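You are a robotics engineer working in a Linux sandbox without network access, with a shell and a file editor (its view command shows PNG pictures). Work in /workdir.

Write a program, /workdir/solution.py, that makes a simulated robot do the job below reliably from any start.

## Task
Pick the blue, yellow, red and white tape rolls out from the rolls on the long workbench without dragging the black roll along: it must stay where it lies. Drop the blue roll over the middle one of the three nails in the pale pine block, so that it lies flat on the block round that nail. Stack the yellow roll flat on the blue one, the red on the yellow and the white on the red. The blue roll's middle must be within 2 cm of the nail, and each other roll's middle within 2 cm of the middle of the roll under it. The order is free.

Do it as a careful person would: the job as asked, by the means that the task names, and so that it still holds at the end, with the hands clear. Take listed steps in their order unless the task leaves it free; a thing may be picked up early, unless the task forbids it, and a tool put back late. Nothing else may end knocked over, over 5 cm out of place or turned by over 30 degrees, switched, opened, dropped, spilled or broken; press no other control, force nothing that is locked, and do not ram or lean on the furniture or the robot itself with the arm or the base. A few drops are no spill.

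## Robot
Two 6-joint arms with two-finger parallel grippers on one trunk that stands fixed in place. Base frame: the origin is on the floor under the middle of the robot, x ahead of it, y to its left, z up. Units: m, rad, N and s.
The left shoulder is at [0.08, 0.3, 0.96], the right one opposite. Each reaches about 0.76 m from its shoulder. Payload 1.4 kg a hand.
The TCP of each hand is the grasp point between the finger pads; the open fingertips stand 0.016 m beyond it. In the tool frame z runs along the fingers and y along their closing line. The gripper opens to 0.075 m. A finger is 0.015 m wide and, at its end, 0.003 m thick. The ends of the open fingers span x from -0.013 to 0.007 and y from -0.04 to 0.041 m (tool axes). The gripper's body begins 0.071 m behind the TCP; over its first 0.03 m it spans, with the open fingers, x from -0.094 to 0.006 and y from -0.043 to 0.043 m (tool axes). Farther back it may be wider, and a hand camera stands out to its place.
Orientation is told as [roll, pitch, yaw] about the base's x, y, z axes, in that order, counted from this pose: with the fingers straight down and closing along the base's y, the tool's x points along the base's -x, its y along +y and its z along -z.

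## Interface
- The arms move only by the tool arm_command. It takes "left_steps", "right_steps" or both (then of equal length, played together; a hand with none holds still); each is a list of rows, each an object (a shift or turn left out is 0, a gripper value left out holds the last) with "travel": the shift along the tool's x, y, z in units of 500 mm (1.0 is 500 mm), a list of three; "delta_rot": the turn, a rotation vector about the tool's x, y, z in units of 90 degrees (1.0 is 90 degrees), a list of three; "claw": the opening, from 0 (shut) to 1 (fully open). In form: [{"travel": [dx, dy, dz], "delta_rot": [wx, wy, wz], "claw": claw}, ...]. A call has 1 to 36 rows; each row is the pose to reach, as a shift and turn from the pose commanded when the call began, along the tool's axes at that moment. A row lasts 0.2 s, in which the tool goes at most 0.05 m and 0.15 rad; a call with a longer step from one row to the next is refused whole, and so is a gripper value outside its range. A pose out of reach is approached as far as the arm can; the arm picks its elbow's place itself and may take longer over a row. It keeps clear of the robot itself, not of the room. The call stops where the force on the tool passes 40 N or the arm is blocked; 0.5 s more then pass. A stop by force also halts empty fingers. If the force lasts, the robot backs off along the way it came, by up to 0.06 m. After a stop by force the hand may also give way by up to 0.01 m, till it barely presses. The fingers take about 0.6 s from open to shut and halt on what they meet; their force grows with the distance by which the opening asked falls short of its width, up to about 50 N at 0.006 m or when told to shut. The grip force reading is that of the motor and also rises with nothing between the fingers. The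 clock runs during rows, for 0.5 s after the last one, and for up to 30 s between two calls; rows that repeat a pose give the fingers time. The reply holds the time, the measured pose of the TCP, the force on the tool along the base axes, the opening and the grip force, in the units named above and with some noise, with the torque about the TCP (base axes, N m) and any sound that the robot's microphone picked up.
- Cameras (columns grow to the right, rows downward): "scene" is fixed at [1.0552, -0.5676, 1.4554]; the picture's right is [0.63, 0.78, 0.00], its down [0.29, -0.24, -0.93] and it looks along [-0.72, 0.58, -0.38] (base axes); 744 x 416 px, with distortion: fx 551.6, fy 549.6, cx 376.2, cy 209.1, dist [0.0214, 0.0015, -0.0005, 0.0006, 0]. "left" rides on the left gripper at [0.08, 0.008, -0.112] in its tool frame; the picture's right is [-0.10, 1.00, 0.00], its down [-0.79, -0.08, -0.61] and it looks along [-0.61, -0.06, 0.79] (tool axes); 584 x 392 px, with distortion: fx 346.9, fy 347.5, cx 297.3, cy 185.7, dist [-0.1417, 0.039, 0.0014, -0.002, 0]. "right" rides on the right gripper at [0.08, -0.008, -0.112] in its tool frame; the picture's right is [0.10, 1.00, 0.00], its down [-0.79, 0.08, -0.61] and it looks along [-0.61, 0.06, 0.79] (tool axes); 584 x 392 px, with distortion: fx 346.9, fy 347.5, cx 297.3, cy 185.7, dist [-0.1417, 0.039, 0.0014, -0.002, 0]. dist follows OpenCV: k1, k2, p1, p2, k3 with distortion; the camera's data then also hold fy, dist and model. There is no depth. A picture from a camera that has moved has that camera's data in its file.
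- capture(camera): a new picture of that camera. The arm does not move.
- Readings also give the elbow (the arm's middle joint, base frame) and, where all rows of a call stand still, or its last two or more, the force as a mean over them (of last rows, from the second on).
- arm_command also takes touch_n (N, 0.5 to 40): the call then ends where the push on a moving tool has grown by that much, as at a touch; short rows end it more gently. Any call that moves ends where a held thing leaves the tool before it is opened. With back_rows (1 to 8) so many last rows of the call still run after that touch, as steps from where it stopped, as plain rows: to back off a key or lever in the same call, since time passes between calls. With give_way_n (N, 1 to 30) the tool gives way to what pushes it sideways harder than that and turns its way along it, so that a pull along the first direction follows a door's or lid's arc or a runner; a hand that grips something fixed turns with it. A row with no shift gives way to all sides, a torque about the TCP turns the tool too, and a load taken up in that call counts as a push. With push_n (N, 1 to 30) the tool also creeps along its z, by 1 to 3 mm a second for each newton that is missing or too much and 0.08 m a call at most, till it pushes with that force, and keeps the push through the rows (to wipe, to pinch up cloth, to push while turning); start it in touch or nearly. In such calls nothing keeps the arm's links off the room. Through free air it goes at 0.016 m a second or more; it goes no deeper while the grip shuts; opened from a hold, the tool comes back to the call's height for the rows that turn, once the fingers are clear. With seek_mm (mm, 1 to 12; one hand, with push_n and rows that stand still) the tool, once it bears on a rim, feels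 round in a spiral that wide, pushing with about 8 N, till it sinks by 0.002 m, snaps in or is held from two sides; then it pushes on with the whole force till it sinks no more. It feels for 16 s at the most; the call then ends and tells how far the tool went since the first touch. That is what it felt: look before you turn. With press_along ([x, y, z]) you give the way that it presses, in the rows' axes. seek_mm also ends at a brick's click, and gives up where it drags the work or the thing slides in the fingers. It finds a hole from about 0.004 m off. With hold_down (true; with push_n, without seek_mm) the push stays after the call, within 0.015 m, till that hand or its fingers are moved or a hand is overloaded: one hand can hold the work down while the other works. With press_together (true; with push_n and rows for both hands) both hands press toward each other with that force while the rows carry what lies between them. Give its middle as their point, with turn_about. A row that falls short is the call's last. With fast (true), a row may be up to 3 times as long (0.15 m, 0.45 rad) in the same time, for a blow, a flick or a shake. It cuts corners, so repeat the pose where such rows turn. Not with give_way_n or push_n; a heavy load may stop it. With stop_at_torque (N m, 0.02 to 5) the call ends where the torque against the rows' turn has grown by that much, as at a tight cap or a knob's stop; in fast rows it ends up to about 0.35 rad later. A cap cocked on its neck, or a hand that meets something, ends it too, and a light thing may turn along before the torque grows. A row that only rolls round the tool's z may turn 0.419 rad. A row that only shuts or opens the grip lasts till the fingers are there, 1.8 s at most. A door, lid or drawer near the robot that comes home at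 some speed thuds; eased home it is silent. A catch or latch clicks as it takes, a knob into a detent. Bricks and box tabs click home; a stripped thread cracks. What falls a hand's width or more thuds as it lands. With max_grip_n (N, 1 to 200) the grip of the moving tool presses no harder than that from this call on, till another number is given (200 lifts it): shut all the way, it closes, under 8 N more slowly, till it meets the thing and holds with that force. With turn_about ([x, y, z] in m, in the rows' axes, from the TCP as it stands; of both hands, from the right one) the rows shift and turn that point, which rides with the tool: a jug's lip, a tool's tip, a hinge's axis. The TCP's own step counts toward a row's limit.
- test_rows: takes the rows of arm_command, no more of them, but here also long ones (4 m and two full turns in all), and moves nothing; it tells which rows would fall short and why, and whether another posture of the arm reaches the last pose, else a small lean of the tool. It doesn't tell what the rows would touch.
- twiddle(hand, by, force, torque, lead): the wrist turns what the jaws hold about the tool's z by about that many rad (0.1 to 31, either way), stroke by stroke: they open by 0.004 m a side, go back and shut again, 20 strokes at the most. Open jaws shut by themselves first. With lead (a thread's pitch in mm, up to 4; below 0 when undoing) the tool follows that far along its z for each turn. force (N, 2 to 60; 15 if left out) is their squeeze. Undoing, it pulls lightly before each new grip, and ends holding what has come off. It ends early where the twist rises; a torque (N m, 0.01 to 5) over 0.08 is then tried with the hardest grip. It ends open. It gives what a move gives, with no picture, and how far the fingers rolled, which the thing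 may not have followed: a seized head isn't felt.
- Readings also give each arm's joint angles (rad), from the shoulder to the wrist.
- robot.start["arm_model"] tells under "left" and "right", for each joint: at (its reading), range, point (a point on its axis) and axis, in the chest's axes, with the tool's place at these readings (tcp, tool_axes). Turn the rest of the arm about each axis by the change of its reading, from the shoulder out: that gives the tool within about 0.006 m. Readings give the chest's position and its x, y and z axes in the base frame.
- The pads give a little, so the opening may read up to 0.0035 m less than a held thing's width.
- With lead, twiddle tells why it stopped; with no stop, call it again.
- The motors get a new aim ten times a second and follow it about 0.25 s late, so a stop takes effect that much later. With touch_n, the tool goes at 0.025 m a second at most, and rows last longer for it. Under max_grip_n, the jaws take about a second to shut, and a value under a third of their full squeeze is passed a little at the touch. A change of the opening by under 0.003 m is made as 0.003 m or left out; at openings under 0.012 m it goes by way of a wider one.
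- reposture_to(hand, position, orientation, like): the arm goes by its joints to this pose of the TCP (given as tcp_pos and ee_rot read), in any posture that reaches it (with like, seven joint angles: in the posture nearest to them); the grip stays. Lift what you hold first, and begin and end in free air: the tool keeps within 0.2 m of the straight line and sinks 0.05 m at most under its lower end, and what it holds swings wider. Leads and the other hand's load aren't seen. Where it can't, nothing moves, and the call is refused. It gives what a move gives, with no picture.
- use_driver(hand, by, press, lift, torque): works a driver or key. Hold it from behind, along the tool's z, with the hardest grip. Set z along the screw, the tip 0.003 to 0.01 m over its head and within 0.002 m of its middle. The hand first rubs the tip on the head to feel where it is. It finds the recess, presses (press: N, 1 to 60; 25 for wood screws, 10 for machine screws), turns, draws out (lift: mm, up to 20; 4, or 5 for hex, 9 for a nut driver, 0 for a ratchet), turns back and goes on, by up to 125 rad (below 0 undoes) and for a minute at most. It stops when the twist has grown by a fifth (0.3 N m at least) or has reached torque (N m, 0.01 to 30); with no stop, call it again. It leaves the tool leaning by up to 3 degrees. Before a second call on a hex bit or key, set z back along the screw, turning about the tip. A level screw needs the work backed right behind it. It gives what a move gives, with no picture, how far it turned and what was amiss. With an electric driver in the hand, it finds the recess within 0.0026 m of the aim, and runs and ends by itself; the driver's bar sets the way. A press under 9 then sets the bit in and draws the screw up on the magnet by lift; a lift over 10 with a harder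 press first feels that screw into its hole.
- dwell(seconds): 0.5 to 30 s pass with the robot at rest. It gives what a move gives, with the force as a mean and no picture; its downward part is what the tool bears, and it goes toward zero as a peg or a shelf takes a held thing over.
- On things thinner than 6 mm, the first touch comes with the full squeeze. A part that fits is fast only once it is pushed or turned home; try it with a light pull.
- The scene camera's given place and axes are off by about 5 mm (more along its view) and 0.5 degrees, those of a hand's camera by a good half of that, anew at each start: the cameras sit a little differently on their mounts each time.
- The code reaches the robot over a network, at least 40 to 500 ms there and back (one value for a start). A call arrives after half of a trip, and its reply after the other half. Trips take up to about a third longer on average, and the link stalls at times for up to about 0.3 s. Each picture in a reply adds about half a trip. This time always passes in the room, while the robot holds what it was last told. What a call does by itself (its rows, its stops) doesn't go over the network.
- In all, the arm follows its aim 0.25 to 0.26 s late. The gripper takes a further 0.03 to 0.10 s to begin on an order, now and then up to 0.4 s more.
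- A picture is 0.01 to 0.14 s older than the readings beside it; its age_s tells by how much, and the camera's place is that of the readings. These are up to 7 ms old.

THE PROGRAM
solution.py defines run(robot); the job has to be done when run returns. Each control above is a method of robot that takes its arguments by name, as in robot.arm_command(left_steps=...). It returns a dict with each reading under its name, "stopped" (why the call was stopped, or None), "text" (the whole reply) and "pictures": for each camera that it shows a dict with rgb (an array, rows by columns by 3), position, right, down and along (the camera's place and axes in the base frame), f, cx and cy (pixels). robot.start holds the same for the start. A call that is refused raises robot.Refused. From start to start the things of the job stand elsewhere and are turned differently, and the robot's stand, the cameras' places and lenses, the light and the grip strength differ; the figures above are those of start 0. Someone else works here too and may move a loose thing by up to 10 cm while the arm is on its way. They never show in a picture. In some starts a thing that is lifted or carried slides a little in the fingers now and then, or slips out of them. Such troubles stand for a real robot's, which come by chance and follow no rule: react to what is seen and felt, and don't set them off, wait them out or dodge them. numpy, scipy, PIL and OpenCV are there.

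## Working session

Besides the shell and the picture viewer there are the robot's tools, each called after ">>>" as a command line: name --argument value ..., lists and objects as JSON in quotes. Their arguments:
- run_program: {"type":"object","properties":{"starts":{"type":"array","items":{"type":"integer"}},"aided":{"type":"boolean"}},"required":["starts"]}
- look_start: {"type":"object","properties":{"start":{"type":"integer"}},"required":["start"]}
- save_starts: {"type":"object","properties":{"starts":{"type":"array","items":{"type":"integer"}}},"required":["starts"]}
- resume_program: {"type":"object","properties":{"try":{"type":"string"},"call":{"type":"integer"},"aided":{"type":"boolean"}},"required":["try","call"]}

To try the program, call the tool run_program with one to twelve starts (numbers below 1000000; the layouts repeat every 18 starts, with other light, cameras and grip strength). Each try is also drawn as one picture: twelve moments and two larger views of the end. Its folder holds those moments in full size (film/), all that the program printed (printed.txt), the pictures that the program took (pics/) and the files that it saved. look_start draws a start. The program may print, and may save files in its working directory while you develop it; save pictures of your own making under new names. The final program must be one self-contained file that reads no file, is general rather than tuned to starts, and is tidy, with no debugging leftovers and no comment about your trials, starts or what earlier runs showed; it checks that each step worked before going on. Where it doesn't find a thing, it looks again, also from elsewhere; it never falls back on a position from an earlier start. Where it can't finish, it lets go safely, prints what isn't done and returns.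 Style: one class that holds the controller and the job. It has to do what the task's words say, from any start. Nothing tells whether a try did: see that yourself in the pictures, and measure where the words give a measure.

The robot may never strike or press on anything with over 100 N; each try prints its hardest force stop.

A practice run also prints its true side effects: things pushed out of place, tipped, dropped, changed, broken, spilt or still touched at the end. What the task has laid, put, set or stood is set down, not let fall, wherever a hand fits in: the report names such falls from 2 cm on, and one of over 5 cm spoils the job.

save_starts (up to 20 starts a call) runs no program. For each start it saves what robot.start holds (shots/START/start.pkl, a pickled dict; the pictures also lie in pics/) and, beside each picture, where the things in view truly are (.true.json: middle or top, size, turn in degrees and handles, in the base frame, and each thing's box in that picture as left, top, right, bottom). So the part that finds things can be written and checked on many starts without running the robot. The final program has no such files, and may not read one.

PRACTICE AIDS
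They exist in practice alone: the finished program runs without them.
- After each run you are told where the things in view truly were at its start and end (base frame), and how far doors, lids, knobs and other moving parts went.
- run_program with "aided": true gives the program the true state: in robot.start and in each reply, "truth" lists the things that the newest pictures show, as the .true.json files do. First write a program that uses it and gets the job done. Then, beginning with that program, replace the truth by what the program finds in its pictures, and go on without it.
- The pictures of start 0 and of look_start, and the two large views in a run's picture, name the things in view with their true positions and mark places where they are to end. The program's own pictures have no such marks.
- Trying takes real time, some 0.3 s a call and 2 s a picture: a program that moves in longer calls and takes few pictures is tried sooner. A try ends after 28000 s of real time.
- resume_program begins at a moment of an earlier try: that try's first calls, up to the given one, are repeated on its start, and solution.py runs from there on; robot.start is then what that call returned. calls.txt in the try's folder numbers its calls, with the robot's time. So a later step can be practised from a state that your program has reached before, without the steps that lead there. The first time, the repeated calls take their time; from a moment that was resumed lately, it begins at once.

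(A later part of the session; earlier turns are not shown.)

>>> run_program --starts '[541,509,523,504,517,554]' --aided true

```text
start 541: the program ran to its end; ended at 259 s after 185 calls; force stops 0; side effects: none; picture: runs/022_start541/film.png
truly, at the start (base frame, m): tape roll middle [0.56, 0.188, 0.977], turned -180.0 degrees; pine block middle [0.56, -0.012, 0.96], turned -177.0 degrees; tape roll middle [0.555, 0.18, 0.958], turned 180.0 degrees; tape roll middle [0.604, 0.165, 0.939], turned -180.0 degrees; tape roll middle [0.549, 0.155, 0.939], turned -180.0 degrees; tape roll middle [0.57, 0.23, 0.939], turned -180.0 degrees; third started nail middle [0.49, -0.016, 0.995], slid to 0.0 (shut 0.0, open 0.023); second started nail middle [0.56, -0.012, 0.995], slid to 0.0 (shut 0.0, open 0.023); hex key middle [0.683, -0.336, 0.706], turned -92.0 degrees; hex key middle [0.683, -0.215, 0.706], turned -89.0 degrees; hex key drawer middle [0.699, -0.31, 0.72], slid to 0.0 (shut 0.0, open 0.296); flat file middle [0.737, 0.35, 0.943], turned -89.0 degrees
truly, at the end (base frame, m): tape roll middle [0.562, -0.014, 0.999], turned 161.0 degrees; pine block middle [0.56, -0.012, 0.96], turned -177.0 degrees; tape roll middle [0.566, -0.015, 1.018], turned -154.0 degrees; tape roll middle [0.569, -0.019, 1.037], turned 177.0 degrees; tape roll middle [0.572, -0.021, 1.056], turned 121.0 degrees; tape roll middle [0.57, 0.23, 0.939], turned -180.0 degrees; third started nail middle [0.49, -0.016, 0.995], slid to 0.0 (shut 0.0, open 0.023); flat file middle [0.737, 0.35, 0.943], turned -89.0 degrees; first started nail middle [0.63, -0.008, 0.995], slid to 0.0 (shut 0.0, open 0.023); flat screwdriver middle [0.792, 0.355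, 0.943], turned -91.0 degrees
truly, parts that move: third started nail slides from 0 (shut) to 23 (open) mm: 0 at the start, 0 to 0 on the way, 0 at the end; second started nail slides from 0 (shut) to 23 (open) mm: 0 at the start, 0 to 0 on the way, 0 at the end; hex key drawer slides from 0 (shut) to 296 (open) mm: 0 at the start, 0 to 0 on the way, 0 at the end; first started nail slides from 0 (shut) to 23 (open) mm: 0 at the start, 0 to 0 on the way, 0 at the end; first slotted screw turns from 0 (shut) to 720 (open) degrees: 0 at the start, 0 to 0 on the way, 0 at the end; second slotted screw turns from 0 (shut) to 720 (open) degrees: 0 at the start, 0 to 0 on the way, 0 at the end
INJECT moved yellow [ 0.084  0.089 -0.019]
Setback: the yellow roll isn't where it was
INJECT ('block', 'red', -0.021, -0.026)
Setback: the yellow roll isn't where it was
INJECT moved white [ 0.082 -0.011  0.001]
Setback: the white roll isn't where it was
Done: the four rolls are stacked round the middle nail.
calls 186 cpu 33

start 509: the program ran to its end; ended at 292 s after 190 calls; force stops 0; side effects: none; picture: runs/022_start509/film.png
truly, at the start (base frame, m): tape roll middle [0.61, 0.088, 0.977], turned -180.0 degrees; pine block middle [0.617, -0.111, 0.96], turned -83.0 degrees; tape roll middle [0.605, 0.08, 0.958], turned 180.0 degrees; tape roll middle [0.654, 0.065, 0.939], turned -180.0 degrees; tape roll middle [0.599, 0.055, 0.939], turned -180.0 degrees; third started nail middle [0.625, -0.18, 0.995], slid to 0.0 (shut 0.0, open 0.023); tape roll middle [0.62, 0.13, 0.939], turned -180.0 degrees; second started nail middle [0.617, -0.111, 0.995], slid to 0.0 (shut 0.0, open 0.023); first started nail middle [0.609, -0.042, 0.995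], slid to 0.0 (shut 0.0, open 0.023); hex key middle [0.733, -0.315, 0.706], turned -89.0 degrees; hex key drawer middle [0.749, -0.41, 0.72], slid to 0.0 (shut 0.0, open 0.296); bench vice spindle handle middle [0.382, 0.695, 0.966], turned to -0.0 degrees (shut 0.0, open 4320.0); flat file middle [0.787, 0.25, 0.943], turned -89.0 degrees; bench vice moving jaw middle [0.52, 0.695, 1.025], slid to -0.0 (shut 0.0, open 0.072)
truly, at the end (base frame, m): tape roll middle [0.616, -0.114, 0.999], turned 170.0 degrees; pine block middle [0.617, -0.111, 0.96], turned -83.0 degrees; tape roll middle [0.617, -0.113, 1.018], turned 170.0 degrees; tape roll middle [0.62, -0.115, 1.037], turned 174.0 degrees; tape roll middle [0.623, -0.116, 1.056], turned -152.0 degrees; third started nail middle [0.625, -0.18, 0.995], slid to 0.0 (shut 0.0, open 0.023); tape roll middle [0.62, 0.13, 0.939], turned -180.0 degrees; first started nail middle [0.609, -0.042, 0.995], slid to 0.0 (shut 0.0, open 0.023); bench vice spindle handle middle [0.382, 0.695, 0.966], turned to -0.0 degrees (shut 0.0, open 4320.0); bench vice moving jaw middle [0.52, 0.695, 1.025], slid to -0.0 (shut 0.0, open 0.072)
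truly, parts that move: third started nail slides from 0 (shut) to 23 (open) mm: 0 at the start, 0 to 0 on the way, 0 at the end; second started nail slides from 0 (shut) to 23 (open) mm: 0 at the start, 0 to 0 on the way, 0 at the end; first started nail slides from 0 (shut) to 23 (open) mm: 0 at the start, 0 to 0 on the way, 0 at the end; hex key drawer slides from 0 (shut) to 296 (open) mm: 0 at the start, 0 to 0 on the way, 0 at the end; bench vice spindle handle turns from 0 (shut) to 4320 (open) degrees: -0 at the start, -0 to -0 on the way, -0 at the end; bench vice moving jaw slides from 0 (shut) to 72 (open) mm: -0 at the start, -0 to -0 on the way, -0 at the end; second slotted screw turns from 0 (shut) to 720 (open) degrees: 0 at the start, 0 to 0 on the way, 0 at the end; first slotted screw turns from 0 (shut) to 720 (open) degrees: 0 at the start, 0 to 0 on the way, 0 at the end
INJECT ('block', 'blue', -0.007, 0.073)
Setback: the block has been moved
INJECT moved white [ 0.004 -0.009  0.   ]
Done: the four rolls are stacked round the middle nail.
calls 191 cpu 27

start 523: the program ran to its end; ended at 265 s after 179 calls; force stops 0; side effects: none; picture: runs/022_start523/film.png
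truly, at the start (base frame, m): tape roll middle [0.56, 0.188, 0.977], turned -180.0 degrees; pine block middle [0.56, -0.012, 0.96], turned -177.0 degrees; tape roll middle [0.555, 0.18, 0.958], turned 180.0 degrees; tape roll middle [0.604, 0.165, 0.939], turned -180.0 degrees; tape roll middle [0.549, 0.155, 0.939], turned -180.0 degrees; tape roll middle [0.57, 0.23, 0.939], turned -180.0 degrees; third started nail middle [0.49, -0.016, 0.995], slid to 0.0 (shut 0.0, open 0.023); second started nail middle [0.56, -0.012, 0.995], slid to 0.0 (shut 0.0, open 0.023); hex key middle [0.683, -0.336, 0.706], turned -92.0 degrees; hex key middle [0.683, -0.215, 0.706], turned -89.0 degrees; hex key drawer middle [0.699, -0.31, 0.72], slid to 0.0 (shut 0.0, open 0.296); flat file middle [0.737, 0.35, 0.943], turned -89.0 degrees
truly, at the end (base frame, m): tape roll middle [0.558, 0.184, 0.977], turned -128.0 degrees; pine block middle [0.56, -0.012, 0.96], turned -177.0 degrees; tape roll middle [0.555, 0.18, 0.958], turned -180.0 degrees; tape roll middle [0.604, 0.165, 0.939], turned -180.0 degrees; tape roll middle [0.549, 0.155, 0.939], turned -180.0 degrees; tape roll middle [0.57, 0.23, 0.939], turned -180.0 degrees; third started nail middle [0.49, -0.016, 0.995], slid to 0.0 (shut 0.0, open 0.023); second started nail middle [0.56, -0.012, 0.995], slid to 0.0 (shut 0.0, open 0.023); first started nail middle [0.63, -0.008, 0.995], slid to 0.0 (shut 0.0, open 0.023); flat file middle [0.737, 0.35, 0.943], turned -89.0 degrees
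truly, parts that move: third started nail slides from 0 (shut) to 23 (open) mm: 0 at the start, 0 to 0 on the way, 0 at the end; second started nail slides from 0 (shut) to 23 (open) mm: 0 at the start, 0 to 0 on the way, 0 at the end; hex key drawer slides from 0 (shut) to 296 (open) mm: 0 at the start, 0 to 0 on the way, 0 at the end; first started nail slides from 0 (shut) to 23 (open) mm: 0 at the start, 0 to 0 on the way, 0 at the end; second slotted screw turns from 0 (shut) to 720 (open) degrees: 0 at the start, 0 to 0 on the way, 0 at the end
INJECT ('block', 'blue', 0.018, -0.035)
Setback: the left arm was stopped: out of reach
Setback: the left arm was stopped: out of reach
Setback: the left arm was stopped: out of reach
Setback: the left arm was stopped: out of reach
Setback: the left arm was stopped: out of reach
Setback: the left arm was stopped: out of reach
Setback: the left arm was stopped: out of reach
Setback: the left arm was stopped: out of reach
Setback: the left arm was stopped: out of reach
Setback: the left arm was stopped: out of reach
Setback: the left arm was stopped: out of reach
Setback: the left arm was stopped: out of reach
Setback: the left arm was stopped: out of reach
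Setback: the left arm was stopped: out of reach
Setback: the left arm was stopped: out of reach
Setback: the left arm was stopped: out of reach
Setback: the left arm was stopped: out of reach
Setback: the left arm was stopped: out of reach
Setback: the left arm was stopped: out of reach
Setback: the left arm was stopped: out of reach
Setback: the left arm was stopped: out of reach
Setback: the left arm was stopped: out of reach
Setback: the left arm was stopped: out of reach
Setback: the left arm was stopped: out of reach
Setback: the left arm was stopped: out of reach
Setback: the left arm was stopped: out of reach
Setback: the left arm was stopped: out of reach
Setback: the left arm was stopped: out of reach
Setback: the left arm was stopped: out of reach
Setback: the left arm was stopped: out of reach
Setback: the left arm was stopped: out of reach
Setback: the left arm was stopped: out of reach
Setback: the left arm was stopped: out of reach
Setback: the left arm was stopped: out of reach
Setback: the left arm was stopped: out of reach
Setback: the left arm was stopped: out of reach
Setback: the left arm was stopped: out of reach
Setback: the left arm was stopped: out of reach
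Setback: the left arm was stopped: out of reach
Setback: the left arm was stopped: out of reach
Setback: the left arm was stopped: out of reach
Setback: the left arm was stopped: out of reach
Setback: the left arm was stopped: out of reach
Setback: the left arm was stopped: out of reach
Not done, as there were too many setbacks.  Rolls not in their place: blue, yellow, red, white.
Setback: the block has been moved
calls 180 cpu 12

start 504: the program ran to its end; ended at 347 s after 247 calls; force stops 0; side effects: none; picture: runs/022_start504/film.png
truly, at the start (base frame, m): tape roll middle [0.56, 0.088, 0.977], turned -180.0 degrees; pine block middle [0.565, -0.11, 0.96], turned -45.0 degrees; tape roll middle [0.555, 0.08, 0.958], turned 180.0 degrees; tape roll middle [0.604, 0.065, 0.939], turned -180.0 degrees; tape roll middle [0.549, 0.055, 0.939], turned -180.0 degrees; tape roll middle [0.57, 0.13, 0.939], turned -180.0 degrees; first started nail middle [0.516, -0.06, 0.995], slid to 0.0 (shut 0.0, open 0.023); second started nail middle [0.565, -0.11, 0.995], slid to 0.0 (shut 0.0, open 0.023); third started nail middle [0.614, -0.16, 0.995], slid to 0.0 (shut 0.0, open 0.023); bench vice spindle handle middle [0.332, 0.695, 0.966], turned to -0.0 degrees (shut 0.0, open 4320.0); hex key middle [0.683, -0.315, 0.706], turned -89.0 degrees; hex key middle [0.683, -0.436, 0.706], turned -92.0 degrees; hex key drawer middle [0.699, -0.41, 0.72], slid to 0.0 (shut 0.0, open 0.296)
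truly, at the end (base frame, m): tape roll middle [0.566, -0.111, 0.999], turned 169.0 degrees; pine block middle [0.565, -0.11, 0.96], turned -46.0 degrees; tape roll middle [0.566, -0.11, 1.018], turned -173.0 degrees; tape roll middle [0.568, -0.108, 1.037], turned 172.0 degrees; tape roll middle [0.571, -0.105, 1.056], turned -96.0 degrees; tape roll middle [0.57, 0.13, 0.939], turned -180.0 degrees; third started nail middle [0.614, -0.16, 0.995], slid to 0.0 (shut 0.0, open 0.023); first started nail middle [0.516, -0.06, 0.995], slid to 0.0 (shut 0.0, open 0.023); flat file middle [0.737, 0.25, 0.943], turned -89.0 degrees; bench vice moving jaw middle [0.47, 0.695, 1.025], slid to -0.0 (shut 0.0, open 0.072); bench vice spindle handle middle [0.332, 0.695, 0.966], turned to -0.0 degrees (shut 0.0, open 4320.0); flat screwdriver middle [0.792, 0.255, 0.943], turned -91.0 degrees
truly, parts that move: first started nail slides from 0 (shut) to 23 (open) mm: 0 at the start, 0 to 0 on the way, 0 at the end; second started nail slides from 0 (shut) to 23 (open) mm: 0 at the start, 0 to 0 on the way, 0 at the end; third started nail slides from 0 (shut) to 23 (open) mm: 0 at the start, 0 to 0 on the way, 0 at the end; bench vice spindle handle turns from 0 (shut) to 4320 (open) degrees: -0 at the start, -0 to -0 on the way, -0 at the end; hex key drawer slides from 0 (shut) to 296 (open) mm: 0 at the start, 0 to 0 on the way, 0 at the end; bench vice moving jaw slides from 0 (shut) to 72 (open) mm: -0 at the start, -0 to -0 on the way, -0 at the end; bench vice swivel body turns from -45 (shut) to 45 (open) degrees: 0 at the start, 0 to 0 on the way, 0 at the end; second slotted screw turns from 0 (shut) to 720 (open) degrees: 0 at the start, 0 to 0 on the way, 0 at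 the end
INJECT moved blue [-0.062  0.078 -0.039]
Setback: the blue roll isn't where it was
INJECT ('block', 'yellow', 0.022, 0.013)
Setback: the blue roll isn't where it was
Setback: the block has been moved
INJECT ('block', 'white', -0.011, 0.035)
Setback: the red roll isn't where it was
Done: the four rolls are stacked round the middle nail.
calls 248 cpu 34

start 517: the program ran to its end; ended at 306 s after 228 calls; force stops 0; side effects: none; picture: runs/022_start517/film.png
truly, at the start (base frame, m): tape roll middle [0.56, 0.088, 0.977], turned -180.0 degrees; pine block middle [0.566, -0.114, 0.96], turned -126.0 degrees; tape roll middle [0.555, 0.08, 0.958], turned 180.0 degrees; tape roll middle [0.604, 0.065, 0.939], turned -180.0 degrees; tape roll middle [0.549, 0.055, 0.939], turned -180.0 degrees; third started nail middle [0.525, -0.171, 0.995], slid to 0.0 (shut 0.0, open 0.023); second started nail middle [0.566, -0.114, 0.995], slid to 0.0 (shut 0.0, open 0.023); bench vice spindle handle middle [0.332, 0.695, 0.966], turned to -0.0 degrees (shut 0.0, open 4320.0); first started nail middle [0.607, -0.057, 0.995], slid to 0.0 (shut 0.0, open 0.023); hex key middle [0.683, -0.315, 0.706], turned -89.0 degrees; hex key middle [0.683, -0.436, 0.706], turned -92.0 degrees; hex key drawer middle [0.699, -0.41, 0.72], slid to 0.0 (shut 0.0, open 0.296); bench vice moving jaw middle [0.47, 0.695, 1.025], slid to -0.0 (shut 0.0, open 0.072)
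truly, at the end (base frame, m): tape roll middle [0.569, -0.116, 0.999], turned 169.0 degrees; pine block middle [0.566, -0.114, 0.96], turned -126.0 degrees; tape roll middle [0.568, -0.115, 1.018], turned 164.0 degrees; tape roll middle [0.572, -0.111, 1.037], turned 172.0 degrees; tape roll middle [0.571, -0.111, 1.056], turned 169.0 degrees; third started nail middle [0.525, -0.171, 0.995], slid to 0.0 (shut 0.0, open 0.023); tape roll middle [0.57, 0.13, 0.939], turned 180.0 degrees; first started nail middle [0.607, -0.057, 0.995], slid to 0.0 (shut 0.0, open 0.023); flat file middle [0.737, 0.25, 0.943], turned -89.0 degrees; bench vice moving jaw middle [0.47, 0.695, 1.025], slid to -0.0 (shut 0.0, open 0.072); bench vice spindle handle middle [0.332, 0.695, 0.966], turned to -0.0 degrees (shut 0.0, open 4320.0)
truly, parts that move: third started nail slides from 0 (shut) to 23 (open) mm: 0 at the start, 0 to 0 on the way, 0 at the end; second started nail slides from 0 (shut) to 23 (open) mm: 0 at the start, 0 to 0 on the way, 0 at the end; bench vice spindle handle turns from 0 (shut) to 4320 (open) degrees: -0 at the start, -0 to -0 on the way, -0 at the end; first started nail slides from 0 (shut) to 23 (open) mm: 0 at the start, 0 to 0 on the way, 0 at the end; hex key drawer slides from 0 (shut) to 296 (open) mm: 0 at the start, 0 to 0 on the way, 0 at the end; bench vice moving jaw slides from 0 (shut) to 72 (open) mm: -0 at the start, -0 to -0 on the way, -0 at the end; bench vice swivel body turns from -45 (shut) to 45 (open) degrees: 0 at the start, 0 to 0 on the way, 0 at the end; second slotted screw turns from 0 (shut) to 720 (open) degrees: 0 at the start, 0 to 0 on the way, 0 at the end
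INJECT ('block', 'blue', 0.002, 0.062)
Setback: the block has been moved
INJECT moved yellow [-0.051 -0.083 -0.018]
Setback: the yellow roll isn't where it was
INJECT ('block', 'red', 0.006, 0.029)
Setback: the yellow roll isn't where it was
Done: the four rolls are stacked round the middle nail.
calls 229 cpu 28

start 554: the program ran to its end; ended at 373 s after 287 calls; force stops 0; side effects: none; picture: runs/022_start554/film.png
truly, at the start (base frame, m): tape roll middle [0.56, 0.238, 0.977], turned -180.0 degrees; pine block middle [0.554, 0.028, 0.96], turned -33.0 degrees; tape roll middle [0.555, 0.23, 0.958], turned 180.0 degrees; tape roll middle [0.604, 0.215, 0.939], turned -180.0 degrees; tape roll middle [0.549, 0.205, 0.939], turned -180.0 degrees; tape roll middle [0.57, 0.28, 0.939], turned -180.0 degrees; first started nail middle [0.495, 0.066, 0.995], slid to 0.0 (shut 0.0, open 0.023); second started nail middle [0.554, 0.028, 0.995], slid to 0.0 (shut 0.0, open 0.023); hex key middle [0.683, -0.286, 0.706], turned -92.0 degrees; hex key middle [0.683, -0.165, 0.706], turned -89.0 degrees; hex key drawer middle [0.699, -0.26, 0.72], slid to 0.0 (shut 0.0, open 0.296); third started nail middle [0.613, -0.01, 0.995], slid to 0.0 (shut 0.0, open 0.023); flat file middle [0.737, 0.4, 0.943], turned -89.0 degrees
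truly, at the end (base frame, m): tape roll middle [0.559, 0.025, 0.999], turned 158.0 degrees; pine block middle [0.554, 0.028, 0.96], turned -33.0 degrees; tape roll middle [0.563, 0.023, 1.018], turned -151.0 degrees; tape roll middle [0.565, 0.019, 1.037], turned 154.0 degrees; tape roll middle [0.551, 0.142, 0.939], turned 105.0 degrees; tape roll middle [0.57, 0.28, 0.939], turned -180.0 degrees; first started nail middle [0.495, 0.066, 0.995], slid to 0.0 (shut 0.0, open 0.023); third started nail middle [0.613, -0.01, 0.995], slid to 0.0 (shut 0.0, open 0.023); flat file middle [0.737, 0.4, 0.943], turned -89.0 degrees; flat screwdriver middle [0.792, 0.405, 0.943], turned -91.0 degrees
truly, parts that move: first started nail slides from 0 (shut) to 23 (open) mm: 0 at the start, 0 to 0 on the way, 0 at the end; second started nail slides from 0 (shut) to 23 (open) mm: 0 at the start, 0 to 0 on the way, 0 at the end; hex key drawer slides from 0 (shut) to 296 (open) mm: 0 at the start, 0 to 0 on the way, 0 at the end; third started nail slides from 0 (shut) to 23 (open) mm: 0 at the start, 0 to 0 on the way, 0 at the end; second slotted screw turns from 0 (shut) to 720 (open) degrees: 0 at the start, 0 to 0 on the way, 0 at the end; first slotted screw turns from 0 (shut) to 720 (open) degrees: 0 at the start, 0 to 0 on the way, 0 at the end
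INJECT moved blue [ 0.083  0.079 -0.038]
Setback: the blue roll isn't where it was
INJECT moved yellow [ 0.09   0.074 -0.019]
Setback: the yellow roll isn't where it was
INJECT ('block', 'red', 0.021, 0.066)
Setback: the yellow roll isn't where it was
INJECT ('block', 'white', -0.023, 0.024)
Setback: the red roll isn't where it was
Setback: the left arm was stopped: out of reach
Setback: the left arm was stopped: out of reach
Setback: the left arm was stopped: out of reach
Setback: the left arm was stopped: out of reach
Setback: the left arm was stopped: out of reach
Setback: the left arm was stopped: out of reach
Setback: the left arm was stopped: out of reach
Setback: the left arm was stopped: out of reach
Setback: the left arm was stopped: out of reach
Setback: the left arm was stopped: out of reach
Setback: the left arm was stopped: out of reach
Setback: the left arm was stopped: out of reach
Setback: the left arm was stopped: out of reach
Setback: the left arm was stopped: out of reach
Setback: the left arm was stopped: out of reach
Setback: the left arm was stopped: out of reach
Setback: the left arm was stopped: out of reach
Setback: the left arm was stopped: out of reach
Setback: the left arm was stopped: out of reach
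Setback: the left arm was stopped: out of reach
Setback: the left arm was stopped: out of reach
Setback: the left arm was stopped: out of reach
Setback: the left arm was stopped: out of reach
Not done, as there were too many setbacks.  Rolls not in their place: white.
calls 288 cpu 31
```

```bash
cd /workdir; ls; ls runs | tail -20; n=$(grep -n "out of reach" runs/022_start523/notes.txt|head -1|cut -d: -f1); sed -n "$((n-25)),$((n+25))p" runs/022_start523/notes.txt | cut -c1-220
```

```text
__pycache__
audit.py
build.sh
cal1.out
cal1.py
cal2.py
col.pkl
col.py
crop.py
ctl.py
dev_tail.py
ex1.py
ex2.py
ex3.py
ex4.py
facc.pkl
faults_mix.py
faults_none.py
faults_slip.py
fing.py
fing2.py
fing3.py
fr.py
gaps.py
geo.py
kin.py
lib.py
look_moved.pkl
look_true.pkl
mont.py
old
per.pkl
pics
reach.py
resnap.py
rig.py
runs
seg.sh
shots
show.py
solution.py
src
start0
summ.py
t_bm.py
t_cast.py
t_cast2.py
t_cast3.py
t_col.py
t_col2.py
t_d2.py
t_d3.py
t_drift.py
t_edge.py
t_look.py
t_mv.py
t_one.py
t_p2.py
t_p3.py
t_plan.py
t_s1.py
t_scene.py
t_sp.py
t_survey.py
t_track.py
t_v2.py
t_vis.py
t_x.py
tab.py
016_start46
016_start47
016_start48
016_start49
016_start50
016_start51
021_start101
021_start504
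021_start509
021_start513
021_start523
021_start541
021_start550
021_start562
022_start504
022_start509
022_start517
022_start523
022_start541
022_start554
[15] scene 1.90 1.90 [-1.  2. -2.  0.] [-1.  2. -2.  0.]
[16] look l blu:u100/100/93 bla:u100/47/72 yel:u100/49/90 whi:u100/34/96 blo:u100/59/49,e106/59/49
[16]    err blo[3 3 0] blu[3 4 2] yel[3 4 2] red[3 4 1] whi[2 4 1] bla[2 4 2] cam [ 1.6  0.8 -1.8] [-2.  4.  0.]
[17]   cmd l 3 t34 lag [-4.6  2.2 -2.5] F [-2.  2.  0.] op 0.075 0.0 tcp [0.51   0.2021 1.0196] 
[18] look l blu:u100/100/91 bla:u100/79/75 whi:u100/60/87 yel:u100/51/92 blo:u100/56/39,e75/56/39
[18]    err blo[2 3 0] blu[2 5 2] yel[3 4 2] red[3 5 1] whi[2 5 1] bla[2 5 2] cam [ 1.6  0.9 -1.8] [-2.  5. -1.]
[19]   cmd l 4 t36 lag [-2.8  1.7  2.2] F [ 0. -0.  1.] op 0.075 0.1 tcp [0.5365 0.1981 1.0142] 
[20]   cmd l 1 t37 lag [-0.6  1.2  6.2] F [ 1. -0.  2.] op 0.075 0.0 tcp [0.5387 0.1976 1.0144] 
[21]   cmd l 1 t38 lag [-0.9  0.8  6.7] F [1. 0. 2.] op 0.075 0.0 tcp [0.5384 0.1972 1.011 ] 
[22] look l blu:u100/100/91 bla:u100/61/73 yel:u100/51/90 whi:u100/44/86 blo!:u100/49/36,e67/49/38
[22]    err blo[2 3 0] blu[2 5 1] yel[3 4 2] red[3 5 1] whi[2 5 1] bla[1 5 2] cam [ 1.5  0.8 -2. ] [-2.  5. -1.]
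[23]   cmd l 5 t40 lag [-3.   1.2  2.5] F [-5.  1. -0.] op 0.075 0.1 tcp [0.556  0.1942 0.985 ] 
[24]   cmd l 1 t41 lag [-2.3  1.   1.7] F [-4.  1. -2.] op 0.075 0.1 tcp [0.5567 0.194  0.9881] 
[25] look l blu:u100/93/75 bla:u100/86/73 whi:u100/60/80 yel:u100/53/91 blo:u100/45/29,e45/45/31
[25]    err blo[1 3 0] blu[1 4 1] yel[1 4 1] red[2 4 1] whi[1 4 1] bla[0 4 1] cam [ 1.5  0.8 -2. ] [-3.  4. -2.]
[25] miss [1.  1.  2.2]
[26]   cmd l 2 t43 lag [-1.6  0.7  2.1] F [-2.  0.  0.] op 0.0694 7.2 tcp [0.556  0.192  0.9876] 
[27]   cmd l 1 t45 lag [-1.6  0.7  2. ] F [-1. -1. -1.] op 0.0688 52.5 tcp [0.556  0.192  0.9875] 
[28]   cmd l 4 t46 lag [-2.3  1.2 -4.6] F [-1. -1. -2.] op 0.0688 52.9 tcp [0.5552 0.1925 1.0039] 
[29] look l blu:u100/100/73 yel:u100/100/85 bla:u100/55/73 whi:u100/40/82 blo:u100/45/41,e57/45/41
[29]    err blo[2 3 0] blu[1 5 1] yel[2 4 1] red[2 5 1] whi[1 5 1] bla[1 5 2] cam [ 1.4  0.5 -1.9] [-2.  6. -2.]
[29]    held [3.5 0.2 9.2] tilt [0.4 1.3] true [   0.559    0.188    0.994 -180.       1.   ]
[29] put ease 0.80 None
[29] travel left 15 room 0.017 slack -0.007
[31]   cmd l 14 t53 lag [-4.8  6.7  1.5] F [-2.  2. -1.] op 0.0688 52.6 tcp [ 0.5711 -0.0348  1.0505] 
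[31] SETBACK the left arm was stopped: out of reach
[32]   cmd l 2 t54 lag [0. 0. 0.] F [-3.  2. -2.] op 0.0688 52.9 tcp [ 0.5711 -0.0348  1.0505] 
[34]   cmd l 2 t57 lag [  1.8  -1.6 -13.3] F [-1.  2.  0.] op 0.0688 52.3 tcp [ 0.569  -0.034   1.0531] 
[34] SETBACK the left arm was stopped: out of reach
[35]   cmd l 2 t58 lag [0. 0. 0.] F [-1.  0. -0.] op 0.0688 52.7 tcp [ 0.569  -0.034   1.0531] 
[37]   cmd l 2 t62 lag [  1.4  -0.8 -17. ] F [ 0.  0. -0.] op 0.0688 52.6 tcp [ 0.5665 -0.0324  1.0519] 
[37] SETBACK the left arm was stopped: out of reach
[38]   cmd l 2 t63 lag [0. 0. 0.] F [ 0.  0. -1.] op 0.0688 52.7 tcp [ 0.5665 -0.0324  1.0519] 
[40]   cmd l 2 t66 lag [  2.8  -2.3 -15.6] F [ 1.  0. -1.] op 0.0688 52.4 tcp [ 0.5654 -0.0323  1.0522] 
[40] SETBACK the left arm was stopped: out of reach
[41]   cmd l 2 t67 lag [ 0.  -0.1  0.1] F [ 1.  1. -1.] op 0.0688 52.1 tcp [ 0.5654 -0.0324  1.0523] 
[43]   cmd l 2 t71 lag [  1.   -0.7 -13.3] F [ 1.  0. -2.] op 0.0688 52.2 tcp [ 0.5625 -0.0306  1.0548] 
[43] SETBACK the left arm was stopped: out of reach
[44]   cmd l 2 t72 lag [0.  0.  0.1] F [ 1. -0. -1.] op 0.0688 52.4 tcp [ 0.5625 -0.0306  1.0549] 
[46]   cmd l 2 t75 lag [ 0.6 -0.3 -9.2] F [ 0. -0. -2.] op 0.0688 52.3 tcp [ 0.5593 -0.0286  1.0616] 
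[46] SETBACK the left arm was stopped: out of reach
[47]   cmd l 2 t76 lag [-0.1 -0.1  0.1] F [ 1. -0. -2.] op 0.0688 52.3 tcp [ 0.5592 -0.0287  1.0617] 
[49]   cmd l 2 t80 lag [ 1.  -0.4 -7.4] F [ 3. -0. -2.] op 0.0688 52.5 tcp [ 0.5565 -0.0266  1.0703] 
[49] SETBACK the left arm was stopped: out of reach
[50]   cmd l 2 t81 lag [0. 0. 0.] F [ 2.  0. -2.] op 0.0688 52.2 tcp [ 0.5565 -0.0266  1.0703] 
[52]   cmd l 2 t85 lag [  0.4  -0.7 -10.6] F [ 1.  0. -2.] op 0.0688 52.0 tcp [ 0.553  -0.0249  1.0756] 
[52] SETBACK the left arm was stopped: out of reach
[53]   cmd l 2 t86 lag [0.  0.  0.1] F [ 2. -1. -2.] op 0.0688 52.1 tcp [ 0.553  -0.0249  1.0757] 
[55]   cmd l 2 t89 lag [ 0.3 -0.2 -3.7] F [ 2. -1. -1.] op 0.0688 52.4 tcp [ 0.5494 -0.0228  1.0878] 
[55] SETBACK the left arm was stopped: out of reach
[56]   cmd l 2 t90 lag [0. 0. 0.] F [ 2. -1. -1.] op 0.0688 52.7 tcp [ 0.5494 -0.0228  1.0878] 
```

```bash
cd /workdir; cat src/a_head.py src/b_zplan.py
```

```text
"""Stack the blue, yellow, red and white tape rolls round the middle nail of the pine block.

Sight: every picture is matched against models of the rolls, the block and its nails.  One
Kalman filter holds their places together with the pose error of each camera, so a hand is
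steered by where it truly is rather than by where its motors read it.

Motion: the work lies near the end of the arms' reach, so a hand must lean, and it has to keep
that lean from pick to place for the roll to stay flat.  A planner picks the hand, the lean and
the headings that keep clear of everything; where none serves both ends, the roll is set down
on a free spot of the bench and gripped anew.
"""
from contextlib import suppress
from types import SimpleNamespace

import cv2
import numpy as np
from scipy.sparse import coo_matrix
from scipy.sparse.csgraph import dijkstra
from scipy.spatial.transform import Rotation

# The things of the job (m).
ORDER = ("blue", "yellow", "red", "white")
RADIUS = {"blue": 0.0329, "yellow": 0.0314, "red": 0.0302, "white": 0.0282, "black": 0.0324}
BORE = {"blue": 0.0199, "yellow": 0.0186, "red": 0.0182, "white": 0.0166, "black": 0.0192}
THINGS = ("block", *RADIUS)
ROLL_H = 0.019
BEVEL = 0.001
BLOCK = np.array([0.22, 0.08, 0.06])
NAIL_PITCH = 0.07
NAIL_H = 0.025
BLOCK_RANGE = 0.1 + np.hypot(*BLOCK[:2]) / 2
BENCH_Z = 0.93
BENCH_THICK = 0.04

# The tint of the bench's wood, and how far that may stray before it counts as a camera's colour cast.
WOOD_TINT = np.array([0.2, -0.44, 5.2])
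WOOD_SPREAD = np.array([0.05, 0.05, np.inf])

# The robot (m, rad).  WRIST leads from the crossing of the last two joints to the TCP, in tool axes.
HANDS = ("left", "right")
UP = np.array([0.0, 0.0, 1.0])
TOOL_DOWN = np.diag([-1.0, 1.0, -1.0])
FULL_OPEN = 0.075
SHOULDER_OUT, UPPER_ARM, FOREARM, WRIST_LINK = 0.02, 0.264, 0.2523, 0.0743
FOREARM_CRANK, WRIST_RANGE = 0.24, 1.53
WRIST = np.array([0.045, 0, 0.1657])
CAMERA_RADIUS = 0.012
USUAL_SAG, USUAL_TRAIL = 0.009, np.array([0.018, 0.018, 0.027])
FRICTION_PLAY = np.array([0.015, 0.009, 0.024])
SIGHT_LINE = np.array([-0.39, 0, 0.92])

# The grip: fingertips this far above the roll's foot, its middle this far ahead of the TCP.
TIP_GAP = 0.006
GRIP_AHEAD = 0.005
GRIP_TOLERANCE = np.array([0.004, 0.002, 0.0025])
STAND_OFF = 0.09
LIFT = 0.02
RELAY_COST = 0.08
LEANS = np.radians(np.arange(30, 83, 2.5))
SWERVES = np.radians(np.arange(-50, 51, 5))

# Outline of a finger as its camera sees it: tool x, distance outside the pad, tool z.
FINGER_OUTLINE = np.array([
    [-26.9, 0.4, -12], [-21.4, 0.4, -3], [-14.6, 0.4, 6], [-7.6, 0.4, 13.5], [-5.3, 0.4, 15.8],
    [5.8, 0.4, 16], [5.8, 3.0, 16], [5.8, 3.5, 13.5], [5.8, 5.6, 2], [5.8, 6.8, -6],
    [5.8, 9.6, -16], [5.8, 14.9, -28]]) / 1000
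FINGER_ROOT = np.array([[6.4, 23, -50], [6.4, 25, -66], [-55, 25, -66], [-55, 0.4, -58]]) / 1000

# Filter state.  Camera: turn (own axes), shift.  Block: middle, yaw.  Roll: middle, tilt.
SLOT = {"left": slice(0, 6), "right": slice(6, 12), "scene": slice(12, 18), "block": slice(18, 22)}
SLOT.update({name: slice(22 + 5 * i, 27 + 5 * i) for i, name in enumerate(RADIUS)})
STATE_SIZE = 47

# How a hand camera's pose error wanders between pictures: anyway, over a long way, and per radian of swing.
DRIFT = np.array([[4, 4, 18], [4, 8, 2], [2, 3, 10], [0.6, 2, 1], [0.6, 2, 2], [0.6, 1.5, 1]]) / 1000

Setback = RuntimeError      # A step went wrong; the job goes on after a fresh look.
Impasse = LookupError       # There is no way on.


# ---------------------------------------------------------------------------------- geometry

def turn(vector):
    vector = np.asarray(vector, float)
    return Rotation.from_rotvec(vector.reshape(-1, 3)).as_matrix().reshape(vector.shape + (3,))


def turn_vector(matrix):
    return Rotation.from_matrix(matrix).as_rotvec()


def unit(v):
    return v / np.maximum(np.linalg.norm(v, axis=-1, keepdims=True), 1e-12)


def ramp(value, zero, one):
    return np.clip((value - zero) / (one - zero), 0, 1)


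def grid(*axes):
    return np.stack(np.meshgrid(*axes, indexing="ij"), -1).reshape(-1, len(axes))


def span(half, step):
    return np.arange(-int(half / step + 0.5), int(half / step + 0.5) + 1) * step


def along(points, pitch):
    """Evenly spaced samples of a polyline, with the direction at each."""
    samples, directions = [], []
    for a, b in zip(points[:-1], points[1:]):
        count = max(1, round(np.linalg.norm(b - a) / pitch))
        samples.append(a + np.outer((np.arange(count) + 0.5) / count, b - a))
        directions.append(np.tile(unit(b - a), (count, 1)))
    return np.vstack(samples), np.vstack(directions)


def roll_axis(roll):
    return turn([roll[3], roll[4], 0]) @ UP


def tilt_of(axis):
    return (unit(np.cross(UP, axis)) * np.arccos(np.clip(axis[2], -1, 1)))[:2]


def resting_height(name, axis):
    """The height of a roll's middle where it touches the bench with its axis so."""
    return BENCH_Z + abs(axis[2]) * ROLL_H / 2 + np.hypot(axis[0], axis[1]) * RADIUS[name]


def nail_feet(block):
    way = np.array([np.cos(block[3]), np.sin(block[3]), 0])
    return block[:3] + UP * BLOCK[2] / 2 + np.outer([-1, 0, 1], way) * NAIL_PITCH


def slab_crossing(start, step, half):
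    step = np.where(np.abs(step) < 1e-9, 1e-9, step)
    a, b = (-half - start) / step, (half - start) / step
    return np.minimum(a, b), np.maximum(a, b)


def behind(points, eye, name, thing):
    """Which of the points the named thing hides from the eye."""
    if name == "bench":
        share = (points[..., 0] - thing[0] - thing[1] * points[..., 1]) / np.maximum(points[..., 0] - eye[0], 1e-6)
        return (share > 0) & (share < 1) & (points[..., 2] + share * (eye[2] - points[..., 2]) < BENCH_Z - 0.001)
    if name == "block":
        axes = turn(UP * thing[3])
        near, far = slab_crossing((points - thing[:3]) @ axes, (eye - points) @ axes, BLOCK / 2 - 0.001)
        near, far = near.max(-1), far.min(-1)
    else:
        axes = turn([thing[3], thing[4], 0])
        start, step = (points - thing[:3]) @ axes, (eye - points) @ axes
        near, far = slab_crossing(start[..., 2], step[..., 2], ROLL_H / 2 - 0.001)
        a = (step[..., :2] ** 2).sum(-1) + 1e-12
        b = (start[..., :2] * step[..., :2]).sum(-1)
        root = np.sqrt(np.maximum(b * b - a * ((start[..., :2] ** 2).sum(-1) - (RADIUS[name] + 0.001) ** 2), 0))
        near, far = np.maximum(near, (-b - root) / a), np.minimum(far, (-b + root) / a)
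    return np.maximum(near, 0) < np.minimum(far, 1)


# ---------------------------------------------------------------------------------- reach and clearance

def lean_axes(heading, lean):
    """Tool axes for fingers that point along the heading and lean this far from straight down."""
    return turn(np.multiply.outer(heading, UP)) @ turn(np.multiply.outer(lean, [0, -1, 0])) @ TOOL_DOWN


def reach_slack(base, places, axes):
    """How much farther (m) the arm that stands at base could stretch at these poses of its tool."""
    wrist = places - axes @ WRIST - base
    pitch = np.arctan2((axes[..., 2] * unit(wrist * [1, 1, 0])).sum(-1), axes[..., 2, 2]) % (2 * np.pi)
    out = np.linalg.norm(wrist[..., :2], axis=-1) - SHOULDER_OUT - WRIST_LINK * np.sin(pitch)
    rise = wrist[..., 2] - WRIST_LINK * np.cos(pitch)
    length = np.hypot(out, rise)
    bend = np.arccos(np.clip((FOREARM ** 2 + length ** 2 - UPPER_ARM ** 2) / (2 * FOREARM * length), -1, 1))
    wrist_bend = pitch - np.arctan2(out, rise) - bend - FOREARM_CRANK
    return np.minimum(UPPER_ARM + FOREARM - length, 0.2 * (WRIST_RANGE - np.abs(wrist_bend)))


def hand_shape():
    """The open hand as balls: tool x, y, z, radius, and the room wanted round each when gripping."""
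    finger = []
    for z in (0.016, 0.008, 0, -0.008, -0.017, -0.027, -0.038, -0.05, -0.062):
        thick = np.interp(z, [-0.06, -0.028, -0.006, 0.016], [0.026, 0.016, 0.007, 0.003])
        back = np.interp(z, [-0.058, -0.012, 0.006, 0.016], [-0.055, -0.027, -0.015, -0.005])
        finger += [[x, FULL_OPEN / 2 + thick, z, 0] for x in np.linspace(0.006, back, 2 + int((0.006 - back) / 0.018))]
        finger += [[0.006, FULL_OPEN / 2, z, 0]] * (z > -0.02)
    body = np.r_[grid([-0.004], span(0.05, 0.0167), [-0.076, -0.095, -0.115, -0.14], [0.01]),
                 grid([-0.04, -0.08], span(0.03, 0.03), [-0.085], [0.015])]
    camera = np.r_[grid([0.02, 0.04, 0.06], [0], [-0.112], [0.012]), grid([0.08], [-0.008, 0.008], [-0.112], [CAMERA_RADIUS])]
    balls = np.r_[finger, np.array(finger) * [1, -1, 1, 1], body, camera]
    return np.c_[balls, np.interp(balls[:, 2], [-0.11, 0.008], [0.013, 0.004])]


HAND_SHAPE = hand_shape()


def roll_shape(name, offset, axis):
    """A roll that is held at this offset and axis, as balls like those of the hand."""
    across = unit(np.cross(axis, [0, 1, 0]))
    angles = np.arange(12) * np.pi / 6
    ring = np.outer(np.cos(angles), across) + np.outer(np.sin(angles), np.cross(axis, across))
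    middles = offset + np.r_[ring * (RADIUS[name] - 0.007), ring[::4] * 0.01]
    return np.c_[middles, np.full((len(middles), 2), [ROLL_H / 2, 0.004])]


def outside(*gaps):
    """Distance to a solid from the distances beyond each pair of its faces; below 0 inside it."""
    return np.sqrt(sum(np.maximum(gap, 0) ** 2 for gap in gaps)) + np.minimum(np.maximum.reduce(gaps), 0)


def distance_to(points, name, thing):
    if name == "bench":
        return outside(thing[0] + thing[1] * points[..., 1] - points[..., 0], points[..., 2] - BENCH_Z)
    if name == "zone":
        top = BENCH_Z + BLOCK[2] + len(ORDER) * ROLL_H
        return outside(np.linalg.norm(points[..., :2] - thing[:2], axis=-1) - BLOCK_RANGE, points[..., 2] - top)
    if name == "block":
        x, y, z = np.moveaxis((points - thing[:3]) @ turn(UP * thing[3]), -1, 0)
        x, y = np.abs(x), np.abs(y)
        nails = outside(np.hypot(np.minimum(x, np.abs(x - NAIL_PITCH)), y) - 0.004, z - BLOCK[2] / 2 - NAIL_H)
        return np.minimum(outside(x - BLOCK[0] / 2, y - BLOCK[1] / 2, z - BLOCK[2] / 2), nails)
    x, y, z = np.moveaxis((points - thing[:3]) @ turn([thing[3], thing[4], 0]), -1, 0)
    return outside(np.hypot(x, y) - RADIUS[name] - 0.002, np.abs(z) - ROLL_H / 2) - (0 if name in ORDER else 0.003)


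def clearances(shape, places, axes, obstacles):
    """The free room round each ball of the shape at each pose of the tool."""
    points = places[..., None, :] + shape[:, :3] @ np.swapaxes(axes, -1, -2)
    return np.minimum.reduce([distance_to(points, *item) for item in obstacles.items()]) - shape[:, 3]


def grip_poses(roll, headings, leans):
    """Tool poses that take the roll across its middle, with the fingertips just above its foot."""
    tilt = turn([roll[3], roll[4], 0])
    height = TIP_GAP - ROLL_H / 2 + 0.016 * np.cos(leans) + 0.006 * np.sin(leans)
    offsets = np.stack([-GRIP_AHEAD * np.cos(headings), -GRIP_AHEAD * np.sin(headings), height], -1)
    return roll[:3] + offsets @ tilt.T, tilt @ lean_axes(headings, leans)


def risk(ease):
    """What it costs to work with this ease (1: with room to spare, 0: just)."""
    return (1 - ease) ** 2 + 4 * np.maximum(0.4 - ease, 0)


def cheapest_way(places, costs):
    """Indices of the cheapest chain of neighbours through a lattice, from [0, 0, 0] to [-1, 0, 0]."""
    index = np.arange(costs.size).reshape(costs.shape)
    padded = np.pad(index, 1, constant_values=-1)
    pairs = np.vstack([np.c_[index.ravel(), np.roll(padded, step, (0, 1, 2))[1:-1, 1:-1, 1:-1].ravel()]
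                       for step in grid(*[[-1, 0, 1]] * 3) if step.any()])
    a, b = pairs[pairs[:, 1] >= 0].T
    places, costs = places.reshape(-1, 3), costs.ravel()
    weights = (np.linalg.norm(places[a] - places[b], axis=1) + 0.002) * (costs[a] + costs[b])
    before = dijkstra(coo_matrix((weights, (a, b)), (costs.size,) * 2), indices=0, return_predecessors=True)[1]
    way = [index[-1, 0, 0]]
    while way[-1]:
        way.append(before[way[-1]])
    return way[::-1]
```

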